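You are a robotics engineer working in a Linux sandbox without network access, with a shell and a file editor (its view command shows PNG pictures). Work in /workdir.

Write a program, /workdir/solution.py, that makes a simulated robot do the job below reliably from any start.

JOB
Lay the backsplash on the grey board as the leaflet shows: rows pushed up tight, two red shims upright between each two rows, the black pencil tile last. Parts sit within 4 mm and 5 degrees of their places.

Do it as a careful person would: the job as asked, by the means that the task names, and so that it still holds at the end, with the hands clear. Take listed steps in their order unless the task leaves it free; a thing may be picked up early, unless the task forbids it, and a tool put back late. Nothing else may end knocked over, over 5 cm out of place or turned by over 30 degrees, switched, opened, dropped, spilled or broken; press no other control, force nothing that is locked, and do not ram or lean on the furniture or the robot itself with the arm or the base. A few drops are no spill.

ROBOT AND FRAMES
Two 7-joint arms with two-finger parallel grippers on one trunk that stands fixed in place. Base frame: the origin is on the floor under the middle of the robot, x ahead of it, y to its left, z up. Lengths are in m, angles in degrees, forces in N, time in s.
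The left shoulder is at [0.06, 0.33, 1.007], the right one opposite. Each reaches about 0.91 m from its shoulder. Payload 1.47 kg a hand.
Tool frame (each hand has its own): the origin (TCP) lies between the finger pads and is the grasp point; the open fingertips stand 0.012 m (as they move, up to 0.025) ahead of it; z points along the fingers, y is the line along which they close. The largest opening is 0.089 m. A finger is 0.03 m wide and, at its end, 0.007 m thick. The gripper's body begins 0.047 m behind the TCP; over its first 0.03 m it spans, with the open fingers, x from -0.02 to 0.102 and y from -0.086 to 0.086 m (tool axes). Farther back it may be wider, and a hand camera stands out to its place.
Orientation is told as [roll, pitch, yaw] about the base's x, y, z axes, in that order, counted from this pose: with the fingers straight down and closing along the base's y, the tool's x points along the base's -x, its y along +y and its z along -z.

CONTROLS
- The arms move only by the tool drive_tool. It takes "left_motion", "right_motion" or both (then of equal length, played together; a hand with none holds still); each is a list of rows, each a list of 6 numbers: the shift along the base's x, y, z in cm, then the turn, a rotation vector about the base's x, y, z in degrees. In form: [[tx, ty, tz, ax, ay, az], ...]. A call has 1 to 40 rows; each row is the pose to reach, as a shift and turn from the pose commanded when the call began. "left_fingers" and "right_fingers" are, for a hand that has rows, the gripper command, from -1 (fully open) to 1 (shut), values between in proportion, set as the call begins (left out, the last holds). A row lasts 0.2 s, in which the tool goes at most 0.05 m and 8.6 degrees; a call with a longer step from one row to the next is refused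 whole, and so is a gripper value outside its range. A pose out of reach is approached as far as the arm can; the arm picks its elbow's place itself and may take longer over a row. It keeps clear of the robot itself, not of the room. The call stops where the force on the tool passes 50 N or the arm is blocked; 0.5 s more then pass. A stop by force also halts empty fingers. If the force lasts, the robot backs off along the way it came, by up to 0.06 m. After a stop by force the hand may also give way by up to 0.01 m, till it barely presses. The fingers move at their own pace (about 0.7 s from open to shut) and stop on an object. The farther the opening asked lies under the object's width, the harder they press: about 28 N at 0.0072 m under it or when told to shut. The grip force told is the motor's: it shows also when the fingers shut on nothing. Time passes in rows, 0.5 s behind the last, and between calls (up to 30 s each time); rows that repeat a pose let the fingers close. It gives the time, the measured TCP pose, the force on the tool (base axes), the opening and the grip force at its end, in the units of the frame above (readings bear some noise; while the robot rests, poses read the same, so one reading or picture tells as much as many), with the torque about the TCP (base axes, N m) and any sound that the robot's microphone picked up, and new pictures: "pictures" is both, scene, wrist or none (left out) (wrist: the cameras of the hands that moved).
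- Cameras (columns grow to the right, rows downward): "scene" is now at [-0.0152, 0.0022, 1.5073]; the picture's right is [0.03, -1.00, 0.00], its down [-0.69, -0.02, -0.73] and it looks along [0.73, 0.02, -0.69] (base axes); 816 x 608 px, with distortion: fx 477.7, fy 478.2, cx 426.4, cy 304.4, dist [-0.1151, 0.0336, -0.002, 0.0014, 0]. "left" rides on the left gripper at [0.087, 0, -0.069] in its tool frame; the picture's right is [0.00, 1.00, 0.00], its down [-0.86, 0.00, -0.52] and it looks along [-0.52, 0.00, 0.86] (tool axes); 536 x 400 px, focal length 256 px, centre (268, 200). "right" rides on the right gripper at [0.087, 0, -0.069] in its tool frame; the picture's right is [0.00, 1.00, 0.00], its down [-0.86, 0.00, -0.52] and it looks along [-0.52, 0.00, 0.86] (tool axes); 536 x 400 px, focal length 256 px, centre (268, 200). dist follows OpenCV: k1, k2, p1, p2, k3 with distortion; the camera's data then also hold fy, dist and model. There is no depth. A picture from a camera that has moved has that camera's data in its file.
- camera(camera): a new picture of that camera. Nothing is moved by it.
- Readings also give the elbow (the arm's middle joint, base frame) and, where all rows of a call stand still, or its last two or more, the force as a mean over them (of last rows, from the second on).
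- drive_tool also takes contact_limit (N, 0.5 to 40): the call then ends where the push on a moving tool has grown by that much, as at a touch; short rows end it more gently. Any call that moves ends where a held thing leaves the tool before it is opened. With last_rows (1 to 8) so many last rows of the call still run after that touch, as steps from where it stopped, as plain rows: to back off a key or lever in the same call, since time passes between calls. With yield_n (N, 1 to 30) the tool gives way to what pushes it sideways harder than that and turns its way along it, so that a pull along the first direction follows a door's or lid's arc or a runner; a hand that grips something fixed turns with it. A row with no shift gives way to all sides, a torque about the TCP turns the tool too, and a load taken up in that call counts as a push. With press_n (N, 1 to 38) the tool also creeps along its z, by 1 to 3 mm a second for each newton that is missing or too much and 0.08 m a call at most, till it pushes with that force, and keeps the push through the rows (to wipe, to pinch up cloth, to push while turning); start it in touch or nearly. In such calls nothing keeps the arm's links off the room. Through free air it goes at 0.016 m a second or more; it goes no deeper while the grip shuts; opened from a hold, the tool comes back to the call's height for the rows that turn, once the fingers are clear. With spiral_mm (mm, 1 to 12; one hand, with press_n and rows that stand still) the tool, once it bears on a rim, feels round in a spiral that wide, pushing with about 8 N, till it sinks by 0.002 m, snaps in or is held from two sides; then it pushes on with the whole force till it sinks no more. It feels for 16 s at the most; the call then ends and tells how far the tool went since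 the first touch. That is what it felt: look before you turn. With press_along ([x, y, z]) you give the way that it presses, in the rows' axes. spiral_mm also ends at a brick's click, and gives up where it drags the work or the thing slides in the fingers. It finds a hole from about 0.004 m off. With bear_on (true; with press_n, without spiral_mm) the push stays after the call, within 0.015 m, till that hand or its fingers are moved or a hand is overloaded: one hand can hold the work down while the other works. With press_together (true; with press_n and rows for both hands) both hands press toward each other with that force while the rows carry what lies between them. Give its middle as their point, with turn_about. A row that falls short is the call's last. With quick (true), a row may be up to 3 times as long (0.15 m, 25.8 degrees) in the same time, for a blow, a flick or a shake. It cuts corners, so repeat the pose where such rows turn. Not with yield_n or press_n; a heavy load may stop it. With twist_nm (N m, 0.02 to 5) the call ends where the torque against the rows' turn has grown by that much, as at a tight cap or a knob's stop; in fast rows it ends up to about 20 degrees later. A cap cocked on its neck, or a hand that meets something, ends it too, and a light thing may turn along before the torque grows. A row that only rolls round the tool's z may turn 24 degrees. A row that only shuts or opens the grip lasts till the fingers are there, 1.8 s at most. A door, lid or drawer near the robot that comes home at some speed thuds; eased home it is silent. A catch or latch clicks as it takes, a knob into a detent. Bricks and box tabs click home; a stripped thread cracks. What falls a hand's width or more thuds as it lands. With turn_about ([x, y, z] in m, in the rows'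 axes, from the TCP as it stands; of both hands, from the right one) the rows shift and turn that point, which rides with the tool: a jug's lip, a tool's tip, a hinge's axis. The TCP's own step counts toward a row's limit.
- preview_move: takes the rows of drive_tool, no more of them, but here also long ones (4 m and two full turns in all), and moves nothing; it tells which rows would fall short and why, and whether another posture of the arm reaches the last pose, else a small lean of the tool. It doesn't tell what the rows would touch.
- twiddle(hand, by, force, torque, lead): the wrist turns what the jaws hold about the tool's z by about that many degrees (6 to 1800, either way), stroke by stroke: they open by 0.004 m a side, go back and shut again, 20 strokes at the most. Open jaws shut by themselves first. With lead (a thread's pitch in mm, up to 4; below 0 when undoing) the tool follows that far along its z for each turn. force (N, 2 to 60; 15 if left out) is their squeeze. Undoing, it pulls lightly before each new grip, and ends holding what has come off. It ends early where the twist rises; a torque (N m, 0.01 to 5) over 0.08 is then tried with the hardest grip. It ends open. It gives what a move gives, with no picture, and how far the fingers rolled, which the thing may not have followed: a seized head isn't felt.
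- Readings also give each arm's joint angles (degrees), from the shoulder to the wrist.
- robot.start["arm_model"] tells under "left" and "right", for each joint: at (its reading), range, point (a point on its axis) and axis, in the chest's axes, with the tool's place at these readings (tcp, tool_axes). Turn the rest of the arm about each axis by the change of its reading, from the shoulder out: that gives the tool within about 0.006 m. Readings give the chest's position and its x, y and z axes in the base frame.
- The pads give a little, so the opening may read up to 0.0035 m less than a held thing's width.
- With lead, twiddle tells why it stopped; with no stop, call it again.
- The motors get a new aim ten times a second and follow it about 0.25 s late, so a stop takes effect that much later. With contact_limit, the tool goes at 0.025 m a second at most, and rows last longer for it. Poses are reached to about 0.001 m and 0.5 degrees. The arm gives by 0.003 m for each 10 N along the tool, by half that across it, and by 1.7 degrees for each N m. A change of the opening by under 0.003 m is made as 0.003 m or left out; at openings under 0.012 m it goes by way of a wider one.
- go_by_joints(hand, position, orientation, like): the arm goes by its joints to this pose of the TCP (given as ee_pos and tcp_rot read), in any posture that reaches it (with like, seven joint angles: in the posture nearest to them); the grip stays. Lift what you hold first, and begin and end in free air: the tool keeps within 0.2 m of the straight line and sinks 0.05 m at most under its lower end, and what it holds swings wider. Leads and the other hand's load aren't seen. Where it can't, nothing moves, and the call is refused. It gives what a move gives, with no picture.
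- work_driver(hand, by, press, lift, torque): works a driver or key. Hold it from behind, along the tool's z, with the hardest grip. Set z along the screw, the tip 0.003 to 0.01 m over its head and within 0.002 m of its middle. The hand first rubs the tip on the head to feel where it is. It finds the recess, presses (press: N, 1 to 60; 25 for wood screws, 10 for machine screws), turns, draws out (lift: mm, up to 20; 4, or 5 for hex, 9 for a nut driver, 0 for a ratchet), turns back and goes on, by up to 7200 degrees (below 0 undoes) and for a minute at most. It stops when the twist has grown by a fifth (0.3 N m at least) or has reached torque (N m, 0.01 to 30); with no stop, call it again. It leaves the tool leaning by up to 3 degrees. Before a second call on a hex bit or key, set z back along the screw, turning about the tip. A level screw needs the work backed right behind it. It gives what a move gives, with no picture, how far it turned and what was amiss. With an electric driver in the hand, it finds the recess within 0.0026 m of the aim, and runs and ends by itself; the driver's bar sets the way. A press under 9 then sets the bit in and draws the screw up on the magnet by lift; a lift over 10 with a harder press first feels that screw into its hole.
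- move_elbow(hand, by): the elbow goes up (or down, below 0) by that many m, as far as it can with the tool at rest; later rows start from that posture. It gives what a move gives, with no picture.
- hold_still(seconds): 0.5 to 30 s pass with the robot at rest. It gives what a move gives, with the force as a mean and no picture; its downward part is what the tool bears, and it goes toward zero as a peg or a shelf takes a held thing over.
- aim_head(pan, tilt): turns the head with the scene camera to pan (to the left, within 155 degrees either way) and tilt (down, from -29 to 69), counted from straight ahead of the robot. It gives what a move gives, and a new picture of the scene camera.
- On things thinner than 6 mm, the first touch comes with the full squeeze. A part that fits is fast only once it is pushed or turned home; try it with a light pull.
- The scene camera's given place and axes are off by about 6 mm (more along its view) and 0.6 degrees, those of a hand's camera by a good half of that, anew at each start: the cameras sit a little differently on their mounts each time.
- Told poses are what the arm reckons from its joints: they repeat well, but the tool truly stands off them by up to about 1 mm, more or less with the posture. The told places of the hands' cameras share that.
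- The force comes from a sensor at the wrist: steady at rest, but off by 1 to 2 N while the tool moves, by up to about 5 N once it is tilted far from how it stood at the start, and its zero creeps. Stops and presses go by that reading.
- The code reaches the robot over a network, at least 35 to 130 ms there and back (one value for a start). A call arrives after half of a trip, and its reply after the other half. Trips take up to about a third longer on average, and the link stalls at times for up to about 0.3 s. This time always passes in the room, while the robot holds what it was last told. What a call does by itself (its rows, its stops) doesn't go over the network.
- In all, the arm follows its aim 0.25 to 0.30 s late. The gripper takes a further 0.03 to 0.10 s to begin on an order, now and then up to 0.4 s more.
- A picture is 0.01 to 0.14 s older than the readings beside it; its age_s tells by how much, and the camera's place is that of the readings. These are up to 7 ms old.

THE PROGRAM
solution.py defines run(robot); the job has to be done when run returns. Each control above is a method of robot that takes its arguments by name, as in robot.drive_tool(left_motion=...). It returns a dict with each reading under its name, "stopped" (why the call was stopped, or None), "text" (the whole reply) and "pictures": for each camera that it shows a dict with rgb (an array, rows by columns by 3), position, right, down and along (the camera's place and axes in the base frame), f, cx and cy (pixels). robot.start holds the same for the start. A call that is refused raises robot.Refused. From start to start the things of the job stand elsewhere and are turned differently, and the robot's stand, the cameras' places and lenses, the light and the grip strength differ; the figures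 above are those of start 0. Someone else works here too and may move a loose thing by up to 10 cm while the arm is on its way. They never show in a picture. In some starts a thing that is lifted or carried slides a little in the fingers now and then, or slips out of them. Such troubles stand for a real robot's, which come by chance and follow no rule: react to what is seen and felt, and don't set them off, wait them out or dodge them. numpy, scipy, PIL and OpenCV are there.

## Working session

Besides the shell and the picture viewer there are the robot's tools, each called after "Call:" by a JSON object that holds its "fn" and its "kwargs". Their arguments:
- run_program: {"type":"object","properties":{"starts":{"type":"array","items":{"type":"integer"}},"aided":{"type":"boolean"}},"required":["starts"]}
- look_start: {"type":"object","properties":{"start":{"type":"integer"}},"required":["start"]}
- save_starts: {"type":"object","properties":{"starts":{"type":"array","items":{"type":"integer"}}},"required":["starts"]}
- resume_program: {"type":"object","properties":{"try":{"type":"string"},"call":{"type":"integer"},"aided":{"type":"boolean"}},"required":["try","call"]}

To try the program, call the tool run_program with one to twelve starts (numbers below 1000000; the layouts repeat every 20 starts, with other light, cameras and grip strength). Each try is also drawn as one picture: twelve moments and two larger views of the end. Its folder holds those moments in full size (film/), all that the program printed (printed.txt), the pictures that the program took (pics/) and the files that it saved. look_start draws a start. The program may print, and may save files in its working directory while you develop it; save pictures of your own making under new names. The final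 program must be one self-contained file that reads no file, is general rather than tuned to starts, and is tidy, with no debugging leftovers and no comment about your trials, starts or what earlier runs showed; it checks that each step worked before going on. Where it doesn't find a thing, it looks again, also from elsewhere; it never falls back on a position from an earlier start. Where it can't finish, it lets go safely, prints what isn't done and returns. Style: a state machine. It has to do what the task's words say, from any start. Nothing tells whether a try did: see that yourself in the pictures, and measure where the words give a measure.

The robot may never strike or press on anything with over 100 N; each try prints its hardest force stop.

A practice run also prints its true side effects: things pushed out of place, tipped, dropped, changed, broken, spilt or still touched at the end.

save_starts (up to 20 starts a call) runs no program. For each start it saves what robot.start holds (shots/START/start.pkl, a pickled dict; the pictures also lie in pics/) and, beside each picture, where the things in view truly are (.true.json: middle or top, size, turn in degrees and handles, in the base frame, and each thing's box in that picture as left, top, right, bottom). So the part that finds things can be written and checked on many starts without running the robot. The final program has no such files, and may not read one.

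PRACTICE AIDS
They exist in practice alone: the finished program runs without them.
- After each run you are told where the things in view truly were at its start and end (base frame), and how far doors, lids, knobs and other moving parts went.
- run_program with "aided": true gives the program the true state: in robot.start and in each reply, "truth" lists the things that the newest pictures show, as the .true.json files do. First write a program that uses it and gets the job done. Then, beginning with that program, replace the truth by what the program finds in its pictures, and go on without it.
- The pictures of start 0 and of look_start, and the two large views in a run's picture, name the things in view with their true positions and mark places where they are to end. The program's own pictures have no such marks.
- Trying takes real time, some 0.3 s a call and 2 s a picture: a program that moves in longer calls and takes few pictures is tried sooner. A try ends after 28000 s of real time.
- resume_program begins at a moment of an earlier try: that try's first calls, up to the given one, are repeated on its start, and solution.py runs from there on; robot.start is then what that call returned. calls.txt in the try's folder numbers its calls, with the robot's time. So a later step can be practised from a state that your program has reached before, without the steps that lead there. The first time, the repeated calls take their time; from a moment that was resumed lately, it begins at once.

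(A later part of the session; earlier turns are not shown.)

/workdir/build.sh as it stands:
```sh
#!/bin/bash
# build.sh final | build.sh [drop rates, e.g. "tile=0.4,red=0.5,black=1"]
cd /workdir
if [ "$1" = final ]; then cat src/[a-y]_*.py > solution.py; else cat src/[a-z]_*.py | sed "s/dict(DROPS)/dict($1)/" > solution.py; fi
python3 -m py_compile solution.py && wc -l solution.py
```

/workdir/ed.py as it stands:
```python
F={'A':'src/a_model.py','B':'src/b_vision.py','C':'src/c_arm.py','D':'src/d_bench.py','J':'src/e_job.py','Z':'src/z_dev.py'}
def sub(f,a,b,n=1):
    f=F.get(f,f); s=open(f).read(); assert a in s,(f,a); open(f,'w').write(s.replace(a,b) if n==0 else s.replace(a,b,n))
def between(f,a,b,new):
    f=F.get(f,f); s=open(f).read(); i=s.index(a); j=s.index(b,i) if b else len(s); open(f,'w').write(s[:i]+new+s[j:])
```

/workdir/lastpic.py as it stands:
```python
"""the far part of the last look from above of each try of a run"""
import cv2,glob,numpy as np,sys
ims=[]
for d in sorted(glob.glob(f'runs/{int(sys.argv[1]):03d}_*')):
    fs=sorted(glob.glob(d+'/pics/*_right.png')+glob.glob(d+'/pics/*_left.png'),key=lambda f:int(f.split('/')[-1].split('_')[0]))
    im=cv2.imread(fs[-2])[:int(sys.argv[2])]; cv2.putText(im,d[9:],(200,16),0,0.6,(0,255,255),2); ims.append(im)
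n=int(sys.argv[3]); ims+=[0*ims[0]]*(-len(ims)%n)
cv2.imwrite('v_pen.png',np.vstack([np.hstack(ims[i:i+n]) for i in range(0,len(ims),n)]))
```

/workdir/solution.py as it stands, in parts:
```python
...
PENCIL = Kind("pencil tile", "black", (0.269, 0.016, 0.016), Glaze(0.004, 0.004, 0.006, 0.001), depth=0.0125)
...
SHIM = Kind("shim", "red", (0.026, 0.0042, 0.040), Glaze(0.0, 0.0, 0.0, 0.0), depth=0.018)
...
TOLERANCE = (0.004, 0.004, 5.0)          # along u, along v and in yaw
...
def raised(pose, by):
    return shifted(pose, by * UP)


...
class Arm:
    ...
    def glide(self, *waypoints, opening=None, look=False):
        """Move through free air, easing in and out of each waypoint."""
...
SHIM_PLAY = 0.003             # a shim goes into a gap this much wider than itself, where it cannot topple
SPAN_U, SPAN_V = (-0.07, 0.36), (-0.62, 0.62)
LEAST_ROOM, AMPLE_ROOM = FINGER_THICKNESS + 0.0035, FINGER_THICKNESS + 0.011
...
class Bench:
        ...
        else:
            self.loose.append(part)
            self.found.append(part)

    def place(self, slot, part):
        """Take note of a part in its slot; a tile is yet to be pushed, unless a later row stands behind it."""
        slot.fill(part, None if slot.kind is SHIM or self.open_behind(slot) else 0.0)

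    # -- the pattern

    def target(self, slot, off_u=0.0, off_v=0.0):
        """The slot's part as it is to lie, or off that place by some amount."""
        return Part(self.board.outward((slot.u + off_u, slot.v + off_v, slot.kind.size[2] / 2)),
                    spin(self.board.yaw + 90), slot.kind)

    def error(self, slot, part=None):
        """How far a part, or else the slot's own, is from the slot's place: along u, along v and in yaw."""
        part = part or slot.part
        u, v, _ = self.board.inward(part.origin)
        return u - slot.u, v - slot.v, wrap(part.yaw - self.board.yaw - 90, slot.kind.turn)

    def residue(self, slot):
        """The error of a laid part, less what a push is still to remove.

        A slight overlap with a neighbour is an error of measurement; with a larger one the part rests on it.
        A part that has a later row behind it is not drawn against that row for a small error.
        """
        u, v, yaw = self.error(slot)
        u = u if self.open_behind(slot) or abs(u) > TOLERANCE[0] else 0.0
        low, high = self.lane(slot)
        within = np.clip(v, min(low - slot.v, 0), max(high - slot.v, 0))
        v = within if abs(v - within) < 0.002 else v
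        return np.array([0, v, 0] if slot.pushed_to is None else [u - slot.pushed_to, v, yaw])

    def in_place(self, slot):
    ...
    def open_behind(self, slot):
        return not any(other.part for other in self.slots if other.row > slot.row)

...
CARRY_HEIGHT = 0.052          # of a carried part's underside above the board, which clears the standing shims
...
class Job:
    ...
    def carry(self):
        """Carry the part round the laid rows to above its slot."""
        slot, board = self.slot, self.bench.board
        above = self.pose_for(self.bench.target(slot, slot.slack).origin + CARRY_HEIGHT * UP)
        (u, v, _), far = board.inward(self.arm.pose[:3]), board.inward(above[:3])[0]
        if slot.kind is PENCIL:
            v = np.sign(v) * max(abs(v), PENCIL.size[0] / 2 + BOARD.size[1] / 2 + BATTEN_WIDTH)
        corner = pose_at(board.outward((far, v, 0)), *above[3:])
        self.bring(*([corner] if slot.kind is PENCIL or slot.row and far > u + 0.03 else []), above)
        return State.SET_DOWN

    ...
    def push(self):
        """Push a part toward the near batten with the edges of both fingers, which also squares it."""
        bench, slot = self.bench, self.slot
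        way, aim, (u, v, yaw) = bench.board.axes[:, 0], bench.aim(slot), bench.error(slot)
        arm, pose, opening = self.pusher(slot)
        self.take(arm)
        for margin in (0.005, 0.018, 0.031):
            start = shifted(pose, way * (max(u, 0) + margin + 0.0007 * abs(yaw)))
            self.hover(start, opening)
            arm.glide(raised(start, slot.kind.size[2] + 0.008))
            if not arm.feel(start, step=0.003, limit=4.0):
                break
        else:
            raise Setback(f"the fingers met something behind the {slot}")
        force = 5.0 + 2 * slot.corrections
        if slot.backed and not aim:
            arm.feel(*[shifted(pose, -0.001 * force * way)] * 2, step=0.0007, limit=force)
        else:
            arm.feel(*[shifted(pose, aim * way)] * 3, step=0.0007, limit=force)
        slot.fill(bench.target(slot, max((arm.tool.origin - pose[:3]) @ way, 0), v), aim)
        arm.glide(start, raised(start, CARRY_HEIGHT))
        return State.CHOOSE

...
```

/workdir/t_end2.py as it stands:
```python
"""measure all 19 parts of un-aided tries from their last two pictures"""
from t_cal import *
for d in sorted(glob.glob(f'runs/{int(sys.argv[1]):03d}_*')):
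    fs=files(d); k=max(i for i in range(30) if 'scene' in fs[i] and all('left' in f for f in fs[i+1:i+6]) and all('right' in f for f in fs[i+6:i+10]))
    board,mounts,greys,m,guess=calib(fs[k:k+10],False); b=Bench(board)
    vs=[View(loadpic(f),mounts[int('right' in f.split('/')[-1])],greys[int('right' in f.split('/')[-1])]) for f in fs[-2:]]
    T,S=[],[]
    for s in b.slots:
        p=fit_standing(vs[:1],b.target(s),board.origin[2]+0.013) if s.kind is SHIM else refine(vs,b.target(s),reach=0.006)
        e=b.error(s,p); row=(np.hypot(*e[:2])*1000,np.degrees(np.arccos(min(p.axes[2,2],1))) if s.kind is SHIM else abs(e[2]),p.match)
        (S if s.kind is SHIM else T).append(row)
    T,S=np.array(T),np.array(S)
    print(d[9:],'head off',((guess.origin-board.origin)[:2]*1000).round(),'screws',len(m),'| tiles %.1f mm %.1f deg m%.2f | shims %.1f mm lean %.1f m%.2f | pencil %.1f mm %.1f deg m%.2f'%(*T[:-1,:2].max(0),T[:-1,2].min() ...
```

Call:
{"fn": "run_program", "kwargs": {"starts": [120,121,122,123,124,125,126,127,128,129]}}

```text
start 120: the program ran to its end; ended at 1016 s after 410 calls; force stops 0; side effects: none; picture: runs/035_start120/film.png
truly, at the start (base frame, m): white tile middle [0.477, 0.164, 0.745], turned -4.0 degrees; green tile middle [0.502, -0.344, 0.745], turned -3.0 degrees; blue half tile middle [0.616, -0.365, 0.745], turned -2.0 degrees; green half tile middle [0.595, 0.346, 0.745], turned -178.0 degrees; white tile middle [0.662, 0.254, 0.745], turned 9.0 degrees; white tile middle [0.476, 0.384, 0.745], turned 13.0 degrees; tile shim middle [0.765, 0.312, 0.764], turned -90.0 degrees; tile shim middle [0.765, -0.268, 0.764], turned -90.0 degrees; blue tile middle [0.629, -0.457, 0.745], turned 1.0 degrees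; white tile middle [0.472, 0.301, 0.745], turned 7.0 degrees; green half tile middle [0.7, -0.303, 0.745], turned -120.0 degrees; tile shim middle [0.765, 0.25, 0.764], turned -90.0 degrees; tile shim middle [0.765, -0.33, 0.764], turned -90.0 degrees; white half tile middle [0.671, 0.342, 0.745], turned -2.0 degrees; blue tile middle [0.491, -0.453, 0.745], turned 10.0 degrees; white tile middle [0.632, 0.142, 0.745], turned 3.0 degrees
truly, at the end (base frame, m): white tile middle [0.495, 0.041, 0.756], turned -90.0 degrees; green tile middle [0.495, -0.067, 0.756], turned 90.0 degrees; blue half tile middle [0.495, -0.149, 0.756], turned 90.0 degrees; green half tile middle [0.549, 0.069, 0.756], turned 90.0 degrees; white tile middle [0.549, -0.123, 0.756], turned -90.0 degrees; white tile middle [0.604, -0.069, 0.756], turned -90.0 degrees; tile shim middle [0.522, 0.07, 0.771], turned -90.0 degrees; tile shim middle [0.522, -0.15, 0.771], turned -90.0 degrees; blue tile middle [0.603, 0.043, 0.756], turned 90.0 degrees; white tile middle [0.549, -0.014, 0.756], turned -89.0 degrees; green half tile middle [0.603, -0.15, 0.756], turned 0.0 degrees; tile shim middle [0.576, 0.071, 0.771], turned -90.0 degrees; tile shim middle [0.576, -0.15, 0.771], turned -90.0 degrees; white half tile middle [0.658, 0.07, 0.756], turned -90.0 degrees; blue tile middle [0.657, -0.012, 0.756], turned 90.0 degrees; white tile middle [0.658, -0.123, 0.756], turned -90.0 degrees
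Setback in GRIP: the fingers missed the white tile
The backsplash is laid.

start 121: the program ran to its end; ended at 1020 s after 403 calls; force stops 0; side effects: none; picture: runs/035_start121/film.png
truly, at the start (base frame, m): white tile middle [0.34, 0.329, 0.745], turned -8.0 degrees; green tile middle [0.321, -0.181, 0.745], turned 0.0 degrees; blue half tile middle [0.417, -0.204, 0.745], turned -88.0 degrees; green half tile middle [0.46, 0.49, 0.745], turned -2.0 degrees; white tile middle [0.483, 0.413, 0.745], turned -2.0 degrees; white tile middle [0.36, 0.538, 0.745], turned 19.0 degrees; tile shim middle [0.615, 0.462, 0.764], turned -90.0 degrees; tile shim middle [0.615, -0.118, 0.764], turned -90.0 degrees; blue tile middle [0.516, -0.289, 0.745], turned 11.0 degrees; white tile middle [0.323, 0.41, 0.745], turned 6.0 degrees; green half tile middle [0.512, -0.203, 0.745], turned 159.0 degrees; tile shim middle [0.615, 0.4, 0.764], turned -90.0 degrees; tile shim middle [0.615, -0.18, 0.764], turned -90.0 degrees; white half tile middle [0.546, 0.509, 0.745], turned 4.0 degrees; blue tile middle [0.332, -0.292, 0.745], turned 11.0 degrees; white tile middle [0.496, 0.321, 0.745], turned 14.0 degrees
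truly, at the end (base frame, m): white tile middle [0.345, 0.193, 0.756], turned -90.0 degrees; green tile middle [0.345, 0.084, 0.756], turned 90.0 degrees; blue half tile middle [0.345, 0.0, 0.756], turned 0.0 degrees; green half tile middle [0.399, 0.22, 0.756], turned -90.0 degrees; white tile middle [0.4, 0.138, 0.756], turned -90.0 degrees; white tile middle [0.508, 0.029, 0.756], turned -90.0 degrees; tile shim middle [0.481, 0.22, 0.771], turned -90.0 degrees; tile shim middle [0.372, 0.0, 0.771], turned -90.0 degrees; blue tile middle [0.453, 0.192, 0.756], turned 89.0 degrees; white tile middle [0.456, 0.083, 0.756], turned -91.0 degrees; green half tile middle [0.453, 0.0, 0.756], turned -90.0 degrees; tile shim middle [0.426, 0.219, 0.771], turned -90.0 degrees; tile shim middle [0.426, 0.0, 0.771], turned -90.0 degrees; white half tile middle [0.508, 0.22, 0.756], turned -90.0 degrees; blue tile middle [0.508, 0.137, 0.756], turned 90.0 degrees; white tile middle [0.399, 0.027, 0.756], turned -90.0 degrees
The backsplash is laid.

start 122: the program ran to its end; ended at 1088 s after 436 calls; force stops 0; side effects: none; picture: runs/035_start122/film.png
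truly, at the start (base frame, m): white tile middle [0.361, 0.232, 0.745], turned 10.0 degrees; green tile middle [0.35, -0.29, 0.745], turned -2.0 degrees; blue half tile middle [0.47, -0.304, 0.745], turned -7.0 degrees; green half tile middle [0.468, 0.391, 0.745], turned -16.0 degrees; white tile middle [0.509, 0.312, 0.745], turned 4.0 degrees; white tile middle [0.349, 0.418, 0.745], turned 14.0 degrees; tile shim middle [0.615, 0.362, 0.764], turned -90.0 degrees; tile shim middle [0.615, -0.218, 0.764], turned -90.0 degrees; blue tile middle [0.514, -0.406, 0.745], turned -14.0 degrees; white tile middle [0.37, 0.313, 0.745], turned -8.0 degrees; green half tile middle [0.55, -0.31, 0.745], turned 12.0 degrees; tile shim middle [0.615, 0.3, 0.764], turned -90.0 degrees; tile shim middle [0.615, -0.28, 0.764], turned -90.0 degrees; white half tile middle [0.555, 0.384, 0.745], turned -8.0 degrees; blue tile middle [0.379, -0.408, 0.745], turned -32.0 degrees; white tile middle [0.533, 0.198, 0.745], turned 0.0 degrees
truly, at the end (base frame, m): white tile middle [0.345, 0.092, 0.756], turned -90.0 degrees; green tile middle [0.345, -0.017, 0.756], turned 90.0 degrees; blue half tile middle [0.345, -0.1, 0.756], turned 90.0 degrees; green half tile middle [0.399, 0.12, 0.756], turned -90.0 degrees; white tile middle [0.4, 0.036, 0.756], turned -90.0 degrees; white tile middle [0.454, -0.019, 0.756], turned -91.0 degrees; tile shim middle [0.481, 0.12, 0.771], turned -90.0 degrees; tile shim middle [0.372, -0.1, 0.771], turned -90.0 degrees; blue tile middle [0.453, 0.093, 0.756], turned 90.0 degrees; white tile middle [0.399, -0.073, 0.756], turned -90.0 degrees; green half tile middle [0.454, -0.101, 0.756], turned 90.0 degrees; tile shim middle [0.426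, 0.119, 0.771], turned -90.0 degrees; tile shim middle [0.426, -0.101, 0.771], turned -90.0 degrees; white half tile middle [0.508, 0.12, 0.756], turned -90.0 degrees; blue tile middle [0.507, 0.037, 0.756], turned 90.0 degrees; white tile middle [0.508, -0.073, 0.756], turned -90.0 degrees
Setback in CARRY: a part slipped from the right hand
The backsplash is laid.

start 123: the program ran to its end; ended at 1028 s after 410 calls; force stops 0; side effects: none; picture: runs/035_start123/film.png
truly, at the start (base frame, m): white tile middle [0.439, 0.129, 0.745], turned 6.0 degrees; green tile middle [0.455, -0.395, 0.745], turned -2.0 degrees; blue half tile middle [0.563, -0.415, 0.745], turned -19.0 degrees; green half tile middle [0.552, 0.335, 0.745], turned -19.0 degrees; white tile middle [0.582, 0.21, 0.745], turned 14.0 degrees; white tile middle [0.434, 0.315, 0.745], turned 16.0 degrees; tile shim middle [0.715, 0.262, 0.764], turned -90.0 degrees; tile shim middle [0.715, -0.318, 0.764], turned -90.0 degrees; blue tile middle [0.574, -0.517, 0.745], turned -4.0 degrees; white tile middle [0.431, 0.216, 0.745], turned -2.0 degrees; green half tile middle [0.635, -0.415, 0.745], turned -2.0 degrees; tile shim middle [0.715, 0.2, 0.764], turned -90.0 degrees; tile shim middle [0.715, -0.38, 0.764], turned -90.0 degrees; white half tile middle [0.633, 0.291, 0.745], turned 4.0 degrees; blue tile middle [0.438, -0.484, 0.745], turned 7.0 degrees; white tile middle [0.571, 0.097, 0.745], turned 8.0 degrees
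truly, at the end (base frame, m): white tile middle [0.445, -0.008, 0.756], turned -90.0 degrees; green tile middle [0.445, -0.117, 0.756], turned 90.0 degrees; blue half tile middle [0.445, -0.2, 0.756], turned 90.0 degrees; green half tile middle [0.499, 0.019, 0.756], turned -90.0 degrees; white tile middle [0.499, -0.063, 0.756], turned -90.0 degrees; white tile middle [0.556, -0.118, 0.756], turned -90.0 degrees; tile shim middle [0.581, 0.02, 0.771], turned -90.0 degrees; tile shim middle [0.472, -0.199, 0.771], turned -90.0 degrees; blue tile middle [0.607, -0.062, 0.756], turned 90.0 degrees; white tile middle [0.499, -0.173, 0.756], turned -90.0 degrees; green half tile middle [0.553, -0.199, 0.756], turned 90.0 degrees; tile shim middle [0.526, 0.02, 0.771], turned -90.0 degrees; tile shim middle [0.526, -0.199, 0.771], turned -90.0 degrees; white half tile middle [0.608, 0.02, 0.756], turned -90.0 degrees; blue tile middle [0.553, -0.007, 0.756], turned 90.0 degrees; white tile middle [0.608, -0.173, 0.756], turned -90.0 degrees
The backsplash is laid.

start 124: the program ran to its end; ended at 1002 s after 402 calls; force stops 0; side effects: none; picture: runs/035_start124/film.png
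truly, at the start (base frame, m): white tile middle [0.351, 0.124, 0.745], turned -2.0 degrees; green tile middle [0.347, -0.367, 0.745], turned -21.0 degrees; blue half tile middle [0.47, -0.372, 0.745], turned 5.0 degrees; green half tile middle [0.446, 0.294, 0.745], turned 20.0 degrees; white tile middle [0.499, 0.203, 0.745], turned 2.0 degrees; white tile middle [0.328, 0.315, 0.745], turned -16.0 degrees; tile shim middle [0.615, 0.262, 0.764], turned -90.0 degrees; tile shim middle [0.615, -0.318, 0.764], turned -90.0 degrees; blue tile middle [0.519, -0.504, 0.745], turned 2.0 degrees; white tile middle [0.34, 0.21, 0.745], turned -3.0 degrees; green half tile middle [0.545, -0.422, 0.745], turned -17.0 degrees; tile shim middle [0.615, 0.2, 0.764], turned -90.0 degrees; tile shim middle [0.615, -0.38, 0.764], turned -90.0 degrees; white half tile middle [0.526, 0.282, 0.745], turned 6.0 degrees; blue tile middle [0.372, -0.474, 0.745], turned -8.0 degrees; white tile middle [0.517, 0.095, 0.745], turned 2.0 degrees
truly, at the end (base frame, m): white tile middle [0.345, -0.008, 0.756], turned -90.0 degrees; green tile middle [0.345, -0.117, 0.756], turned 90.0 degrees; blue half tile middle [0.345, -0.201, 0.756], turned 90.0 degrees; green half tile middle [0.399, 0.02, 0.756], turned -90.0 degrees; white tile middle [0.399, -0.172, 0.756], turned -90.0 degrees; white tile middle [0.455, -0.117, 0.756], turned -90.0 degrees; tile shim middle [0.481, 0.019, 0.771], turned -90.0 degrees; tile shim middle [0.372, -0.2, 0.771], turned -90.0 degrees; blue tile middle [0.507, -0.062, 0.756], turned 90.0 degrees; white tile middle [0.399, -0.062, 0.756], turned -89.0 degrees; green half tile middle [0.453, -0.2, 0.756], turned 90.0 degrees; tile shim middle [0.426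, 0.018, 0.771], turned -90.0 degrees; tile shim middle [0.426, -0.2, 0.771], turned -90.0 degrees; white half tile middle [0.508, 0.02, 0.756], turned -90.0 degrees; blue tile middle [0.453, -0.008, 0.756], turned 90.0 degrees; white tile middle [0.508, -0.172, 0.756], turned -90.0 degrees
The backsplash is laid.

start 125: the program ran to its end; ended at 1061 s after 427 calls; force stops 0; side effects: none; picture: runs/035_start125/film.png
truly, at the start (base frame, m): white tile middle [0.484, 0.155, 0.745], turned -3.0 degrees; green tile middle [0.497, -0.327, 0.745], turned 153.0 degrees; blue half tile middle [0.609, -0.29, 0.745], turned 3.0 degrees; green half tile middle [0.614, 0.336, 0.745], turned -5.0 degrees; white tile middle [0.63, 0.255, 0.745], turned 12.0 degrees; white tile middle [0.508, 0.388, 0.745], turned -14.0 degrees; tile shim middle [0.765, 0.312, 0.764], turned -90.0 degrees; tile shim middle [0.765, -0.268, 0.764], turned -90.0 degrees; blue tile middle [0.661, -0.45, 0.745], turned -12.0 degrees; white tile middle [0.498, 0.264, 0.745], turned 5.0 degrees; green half tile middle [0.68, -0.359, 0.745], turned -1.0 degrees; tile shim middle [0.765, 0.25, 0.764], turned -90.0 degrees; tile shim middle [0.765, -0.33, 0.764], turned -90.0 degrees; white half tile middle [0.688, 0.354, 0.745], turned -7.0 degrees; blue tile middle [0.521, -0.468, 0.745], turned 19.0 degrees; white tile middle [0.646, 0.163, 0.745], turned 0.0 degrees
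truly, at the end (base frame, m): white tile middle [0.658, -0.123, 0.756], turned -90.0 degrees; green tile middle [0.495, -0.066, 0.756], turned -90.0 degrees; blue half tile middle [0.495, -0.151, 0.756], turned 90.0 degrees; green half tile middle [0.549, 0.07, 0.756], turned -90.0 degrees; white tile middle [0.549, -0.013, 0.756], turned -90.0 degrees; white tile middle [0.605, -0.068, 0.756], turned -90.0 degrees; tile shim middle [0.522, 0.07, 0.771], turned -90.0 degrees; tile shim middle [0.522, -0.15, 0.771], turned -90.0 degrees; blue tile middle [0.603, 0.042, 0.756], turned 90.0 degrees; white tile middle [0.549, -0.123, 0.756], turned -90.0 degrees; green half tile middle [0.603, -0.151, 0.756], turned 90.0 degrees; tile shim middle [0.576, 0.07, 0.771], turned -90.0 degrees; tile shim middle [0.576, -0.151, 0.771], turned -90.0 degrees; white half tile middle [0.658, 0.069, 0.756], turned -90.0 degrees; blue tile middle [0.657, -0.013, 0.756], turned 90.0 degrees; white tile middle [0.495, 0.042, 0.756], turned -90.0 degrees
The backsplash is laid.

start 126: the program ran to its end; ended at 994 s after 403 calls; force stops 0; side effects: none; picture: runs/035_start126/film.png
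truly, at the start (base frame, m): white tile middle [0.498, 0.183, 0.745], turned 0.0 degrees; green tile middle [0.517, -0.338, 0.745], turned 2.0 degrees; blue half tile middle [0.616, -0.332, 0.745], turned -83.0 degrees; green half tile middle [0.582, 0.387, 0.745], turned -17.0 degrees; white tile middle [0.667, 0.264, 0.745], turned 4.0 degrees; white tile middle [0.478, 0.379, 0.745], turned -166.0 degrees; tile shim middle [0.765, 0.312, 0.764], turned -90.0 degrees; tile shim middle [0.765, -0.268, 0.764], turned -90.0 degrees; blue tile middle [0.668, -0.436, 0.745], turned 0.0 degrees; white tile middle [0.521, 0.261, 0.745], turned -9.0 degrees; green half tile middle [0.693, -0.337, 0.745], turned -148.0 degrees; tile shim middle [0.765, 0.25, 0.764], turned -90.0 degrees; tile shim middle [0.765, -0.33, 0.764], turned -90.0 degrees; white half tile middle [0.695, 0.366, 0.745], turned 6.0 degrees; blue tile middle [0.539, -0.476, 0.745], turned -25.0 degrees; white tile middle [0.679, 0.166, 0.745], turned -2.0 degrees
truly, at the end (base frame, m): white tile middle [0.495, 0.042, 0.756], turned -90.0 degrees; green tile middle [0.495, -0.068, 0.756], turned 90.0 degrees; blue half tile middle [0.495, -0.15, 0.756], turned 0.0 degrees; green half tile middle [0.549, 0.069, 0.756], turned -90.0 degrees; white tile middle [0.604, -0.069, 0.756], turned -90.0 degrees; white tile middle [0.658, -0.123, 0.756], turned 90.0 degrees; tile shim middle [0.522, 0.07, 0.771], turned -90.0 degrees; tile shim middle [0.522, -0.151, 0.771], turned -90.0 degrees; blue tile middle [0.603, 0.043, 0.756], turned 90.0 degrees; white tile middle [0.549, -0.015, 0.756], turned -90.0 degrees; green half tile middle [0.603, -0.151, 0.756], turned -90.0 degrees; tile shim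 middle [0.576, 0.069, 0.771], turned -90.0 degrees; tile shim middle [0.576, -0.151, 0.771], turned -90.0 degrees; white half tile middle [0.658, 0.07, 0.756], turned -90.0 degrees; blue tile middle [0.657, -0.013, 0.756], turned 90.0 degrees; white tile middle [0.549, -0.123, 0.756], turned -90.0 degrees
The backsplash is laid.

start 127: the program ran to its end; ended at 1248 s after 509 calls; force stops 0; side effects: none; picture: runs/035_start127/film.png
truly, at the start (base frame, m): white tile middle [0.434, 0.222, 0.745], turned -4.0 degrees; green tile middle [0.446, -0.262, 0.745], turned 24.0 degrees; blue half tile middle [0.554, -0.255, 0.745], turned 29.0 degrees; green half tile middle [0.553, 0.393, 0.745], turned 16.0 degrees; white tile middle [0.593, 0.314, 0.745], turned 0.0 degrees; white tile middle [0.441, 0.394, 0.745], turned -2.0 degrees; tile shim middle [0.715, 0.362, 0.764], turned -90.0 degrees; tile shim middle [0.715, -0.218, 0.764], turned -90.0 degrees; blue tile middle [0.618, -0.402, 0.745], turned 20.0 degrees; white tile middle [0.465, 0.322, 0.745], turned 0.0 degrees; green half tile middle [0.632, -0.263, 0.745], turned -7.0 degrees; tile shim middle [0.715, 0.3, 0.764], turned -90.0 degrees; tile shim middle [0.715, -0.28, 0.764], turned -90.0 degrees; white half tile middle [0.654, 0.385, 0.745], turned -14.0 degrees; blue tile middle [0.461, -0.367, 0.745], turned 7.0 degrees; white tile middle [0.594, 0.218, 0.745], turned -25.0 degrees
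truly, at the end (base frame, m): white tile middle [0.445, 0.093, 0.756], turned -90.0 degrees; green tile middle [0.445, -0.016, 0.756], turned 90.0 degrees; blue half tile middle [0.445, -0.099, 0.756], turned 90.0 degrees; green half tile middle [0.499, 0.12, 0.756], turned -90.0 degrees; white tile middle [0.553, -0.018, 0.756], turned -90.0 degrees; white tile middle [0.608, -0.073, 0.756], turned -90.0 degrees; tile shim middle [0.581, 0.121, 0.771], turned -90.0 degrees; tile shim middle [0.472, -0.1, 0.771], turned -90.0 degrees; blue tile middle [0.607, 0.038, 0.756], turned 90.0 degrees; white tile middle [0.498, 0.039, 0.756], turned -90.0 degrees; green half tile middle [0.553, -0.101, 0.756], turned 90.0 degrees; tile shim middle [0.526, 0.12, 0.771], turned -90.0 degrees; tile shim middle [0.526, -0.101, 0.771], turned -90.0 degrees; white half tile middle [0.608, 0.119, 0.756], turned -90.0 degrees; blue tile middle [0.553, 0.093, 0.756], turned 90.0 degrees; white tile middle [0.499, -0.073, 0.756], turned -90.0 degrees
Setback in SET_DOWN: a part slipped from the left hand
Setback in CARRY: a part slipped from the right hand
Setback in GRIP: the fingers missed the white half tile
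Setback in CARRY: a part slipped from the right hand
The backsplash is laid.

start 128: the program ran to its end; ended at 1077 s after 434 calls; force stops 0; side effects: none; picture: runs/035_start128/film.png
truly, at the start (base frame, m): white tile middle [0.355, 0.266, 0.745], turned 4.0 degrees; green tile middle [0.358, -0.247, 0.745], turned 5.0 degrees; blue half tile middle [0.46, -0.24, 0.745], turned 0.0 degrees; green half tile middle [0.465, 0.449, 0.745], turned 21.0 degrees; white tile middle [0.48, 0.353, 0.745], turned -1.0 degrees; white tile middle [0.348, 0.484, 0.745], turned -9.0 degrees; tile shim middle [0.615, 0.412, 0.764], turned -90.0 degrees; tile shim middle [0.615, -0.168, 0.764], turned -90.0 degrees; blue tile middle [0.515, -0.321, 0.745], turned 17.0 degrees; white tile middle [0.337, 0.363, 0.745], turned 15.0 degrees; green half tile middle [0.55, -0.236, 0.745], turned 1.0 degrees; tile shim middle [0.615, 0.35, 0.764], turned -90.0 degrees; tile shim middle [0.615, -0.23, 0.764], turned -90.0 degrees; white half tile middle [0.547, 0.459, 0.745], turned -11.0 degrees; blue tile middle [0.353, -0.341, 0.745], turned -30.0 degrees; white tile middle [0.515, 0.258, 0.745], turned 0.0 degrees
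truly, at the end (base frame, m): white tile middle [0.345, 0.142, 0.756], turned -90.0 degrees; green tile middle [0.345, 0.034, 0.756], turned 90.0 degrees; blue half tile middle [0.345, -0.049, 0.756], turned 90.0 degrees; green half tile middle [0.399, 0.169, 0.756], turned -90.0 degrees; white tile middle [0.399, -0.022, 0.756], turned -90.0 degrees; white tile middle [0.454, 0.032, 0.756], turned -91.0 degrees; tile shim middle [0.481, 0.171, 0.771], turned -90.0 degrees; tile shim middle [0.372, -0.05, 0.771], turned -90.0 degrees; blue tile middle [0.453, 0.143, 0.756], turned 90.0 degrees; white tile middle [0.4, 0.086, 0.756], turned -91.0 degrees; green half tile middle [0.453, -0.05, 0.756], turned 0.0 degrees; tile shim middle [0.426, 0.17, 0.771], turned -90.0 degrees; tile shim middle [0.426, -0.05, 0.771], turned -90.0 degrees; white half tile middle [0.508, 0.169, 0.756], turned -90.0 degrees; blue tile middle [0.507, 0.089, 0.756], turned 90.0 degrees; white tile middle [0.508, -0.023, 0.756], turned -90.0 degrees
Setback in CARRY: a part slipped from the right hand
Setback in SET_DOWN: a part slipped from the left hand
Setback in SET_DOWN: a part slipped from the right hand
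Setback in GRIP: the fingers met something beside the white tile
The backsplash is laid.

start 129: the program ran to its end; ended at 1022 s after 426 calls; force stops 0; side effects: none; picture: runs/035_start129/film.png
truly, at the start (base frame, m): white tile middle [0.359, 0.226, 0.745], turned -11.0 degrees; green tile middle [0.359, -0.273, 0.745], turned 6.0 degrees; blue half tile middle [0.463, -0.268, 0.745], turned 15.0 degrees; green half tile middle [0.461, 0.433, 0.745], turned -17.0 degrees; white tile middle [0.527, 0.321, 0.745], turned 0.0 degrees; white tile middle [0.355, 0.4, 0.745], turned 17.0 degrees; tile shim middle [0.615, 0.362, 0.764], turned -90.0 degrees; tile shim middle [0.615, -0.218, 0.764], turned -90.0 degrees; blue tile middle [0.518, -0.397, 0.745], turned 8.0 degrees; white tile middle [0.341, 0.316, 0.745], turned 0.0 degrees; green half tile middle [0.548, -0.281, 0.745], turned 2.0 degrees; tile shim middle [0.615, 0.3, 0.764], turned -90.0 degrees; tile shim middle [0.615, -0.28, 0.764], turned -90.0 degrees; white half tile middle [0.545, 0.418, 0.745], turned 7.0 degrees; blue tile middle [0.357, -0.368, 0.745], turned -20.0 degrees; white tile middle [0.505, 0.23, 0.745], turned -7.0 degrees
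truly, at the end (base frame, m): white tile middle [0.345, 0.091, 0.756], turned -90.0 degrees; green tile middle [0.345, -0.017, 0.756], turned 90.0 degrees; blue half tile middle [0.345, -0.099, 0.756], turned 90.0 degrees; green half tile middle [0.399, 0.12, 0.756], turned -90.0 degrees; white tile middle [0.455, -0.018, 0.756], turned -90.0 degrees; white tile middle [0.508, -0.073, 0.756], turned -90.0 degrees; tile shim middle [0.481, 0.119, 0.771], turned -90.0 degrees; tile shim middle [0.372, -0.1, 0.771], turned -90.0 degrees; blue tile middle [0.453, 0.092, 0.756], turned 90.0 degrees; white tile middle [0.399, 0.037, 0.756], turned -90.0 degrees; green half tile middle [0.453, -0.099, 0.756], turned 90.0 degrees; tile shim middle [0.426, 0.12, 0.771], turned -90.0 degrees; tile shim middle [0.426, -0.101, 0.771], turned -90.0 degrees; white half tile middle [0.508, 0.119, 0.756], turned -90.0 degrees; blue tile middle [0.507, 0.038, 0.756], turned 90.0 degrees; white tile middle [0.399, -0.073, 0.756], turned -90.0 degrees
Setback in GRIP: the fingers met something beside the blue half tile
The backsplash is laid.
```

```bash
cd /workdir && python3 lastpic.py 35 310 3 && python3 t_end2.py 35
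```

```text
start120 head off [  1. -10.] screws 36 | tiles 3.3 mm 0.7 deg m0.73 | shims 1.3 mm lean 0.9 m0.90 | pencil 0.6 mm 0.0 deg m0.89
start121 head off [6. 9.] screws 36 | tiles 2.2 mm 0.7 deg m0.75 | shims 1.0 mm lean 2.9 m1.00 | pencil 1.3 mm 0.1 deg m0.75
start122 head off [-1.  4.] screws 36 | tiles 2.5 mm 0.7 deg m0.71 | shims 0.8 mm lean 2.1 m0.68 | pencil 0.8 mm 0.0 deg m0.87
start123 head off [ 2. 11.] screws 36 | tiles 3.2 mm 1.4 deg m0.71 | shims 1.1 mm lean 0.7 m1.00 | pencil 0.9 mm 0.0 deg m0.97
start124 head off [-2. -4.] screws 36 | tiles 2.1 mm 0.9 deg m0.74 | shims 1.6 mm lean 2.7 m1.00 | pencil 1.0 mm 0.0 deg m0.82
start125 head off [12.  0.] screws 36 | tiles 3.3 mm 0.8 deg m0.73 | shims 1.0 mm lean 2.2 m0.66 | pencil 0.5 mm 0.1 deg m0.95
start126 head off [21.  7.] screws 36 | tiles 2.8 mm 1.4 deg m0.70 | shims 1.5 mm lean 2.0 m0.66 | pencil 0.4 mm 0.0 deg m0.91
start127 head off [11.  0.] screws 36 | tiles 3.5 mm 0.6 deg m0.73 | shims 1.0 mm lean 1.5 m1.00 | pencil 0.9 mm 0.0 deg m0.86
start128 head off [-5.  7.] screws 36 | tiles 2.8 mm 1.0 deg m0.76 | shims 0.7 mm lean 1.3 m0.95 | pencil 0.7 mm 0.0 deg m0.74
start129 head off [ 7. -8.] screws 36 | tiles 3.1 mm 0.8 deg m0.74 | shims 1.2 mm lean 2.0 m0.66 | pencil 0.9 mm 0.1 deg m0.75
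```

View /workdir/runs/035_start127/film.png

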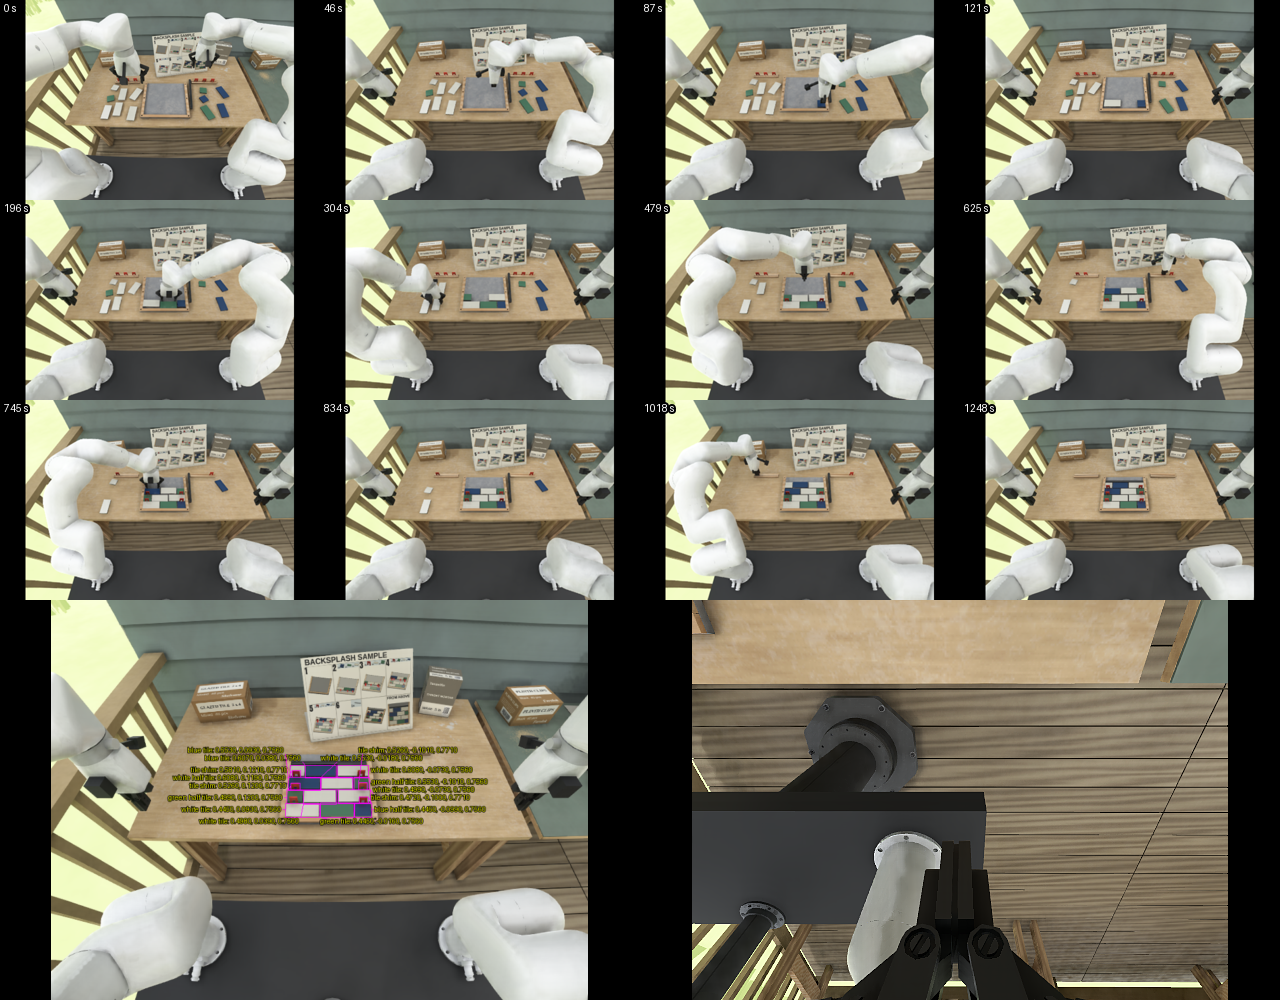

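View /workdir/v_pen.png

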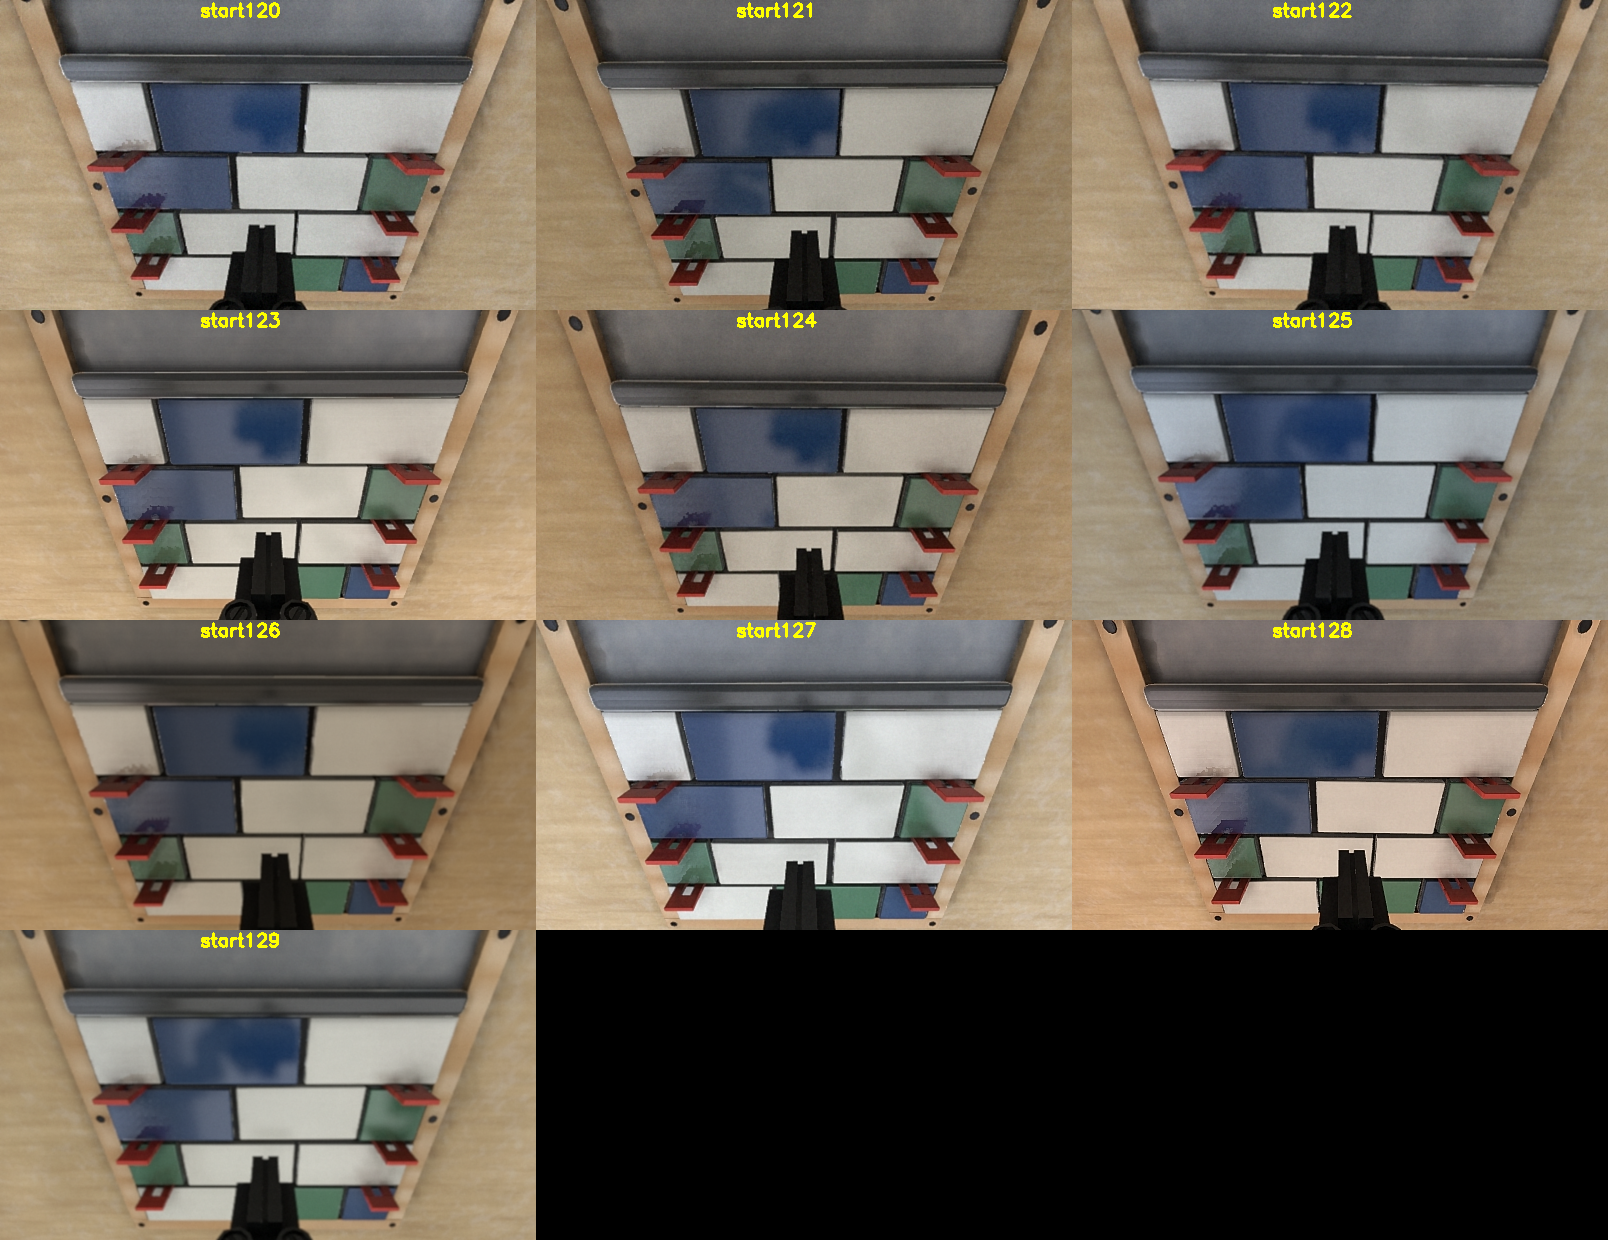

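```bash
cd /workdir && cat > /tmp/e4.py <<'EOF'
from ed import *
sub('D','''        A part that has a later row behind it is not drawn against that row for a small error.
        """
        u, v, yaw = self.error(slot)
        u = u if self.open_behind(slot) or abs(u) > TOLERANCE[0] else 0.0
''','''        Once a later row stands behind a part, only large errors count.
        """
        u, v, yaw = self.error(slot)
''')
sub('D','''        return np.array([0, v, 0] if slot.pushed_to is None else [u - slot.pushed_to, v, yaw])
''','''        errors = np.array([0, v, 0] if slot.pushed_to is None else [u - slot.pushed_to, v, yaw])
        return errors if self.open_behind(slot) else errors * (abs(errors) > LARGE_ERRORS)
''')
sub('D','SPAN_U, SPAN_V =','''LARGE_ERRORS = (0.004, 0.0027, 5.0)          # along u, along v and in yaw
SPAN_U, SPAN_V =''')
sub('D','''    # -- the pattern
''','''    def line_up(self):
        """Take note that the pencil tile has pushed the tiles of the last row into one line."""
        tiles = [slot for slot in self.rows[-2] if slot.kind is not SHIM]
        for slot in tiles:
            slot.u = min(other.u for other in tiles)

    # -- the pattern
''')
sub('J','''        arm.glide(start, raised(start, CARRY_HEIGHT))
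''','''        if slot.kind is PENCIL:
            bench.line_up()
        arm.glide(start, raised(start, CARRY_HEIGHT))
''')
EOF
PYTHONPATH=. python3 /tmp/e4.py && ./build.sh final && awk 'length>120{print FNR": "length}' solution.py; diff final_035.py solution.py; cp solution.py final_036.py
```

```text
1735 solution.py
665a666
> LARGE_ERRORS = (0.004, 0.0027, 5.0)          # along u, along v and in yaw
808a810,815
>     def line_up(self):
>         """Take note that the pencil tile has pushed the tiles of the last row into one line."""
>         tiles = [slot for slot in self.rows[-2] if slot.kind is not SHIM]
>         for slot in tiles:
>             slot.u = min(other.u for other in tiles)
> 
826c833
<         A part that has a later row behind it is not drawn against that row for a small error.
---
>         Once a later row stands behind a part, only large errors count.
829d835
<         u = u if self.open_behind(slot) or abs(u) > TOLERANCE[0] else 0.0
833c839,840
<         return np.array([0, v, 0] if slot.pushed_to is None else [u - slot.pushed_to, v, yaw])
---
>         errors = np.array([0, v, 0] if slot.pushed_to is None else [u - slot.pushed_to, v, yaw])
>         return errors if self.open_behind(slot) else errors * (abs(errors) > LARGE_ERRORS)
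1572a1580,1581
>         if slot.kind is PENCIL:
>             bench.line_up()
```

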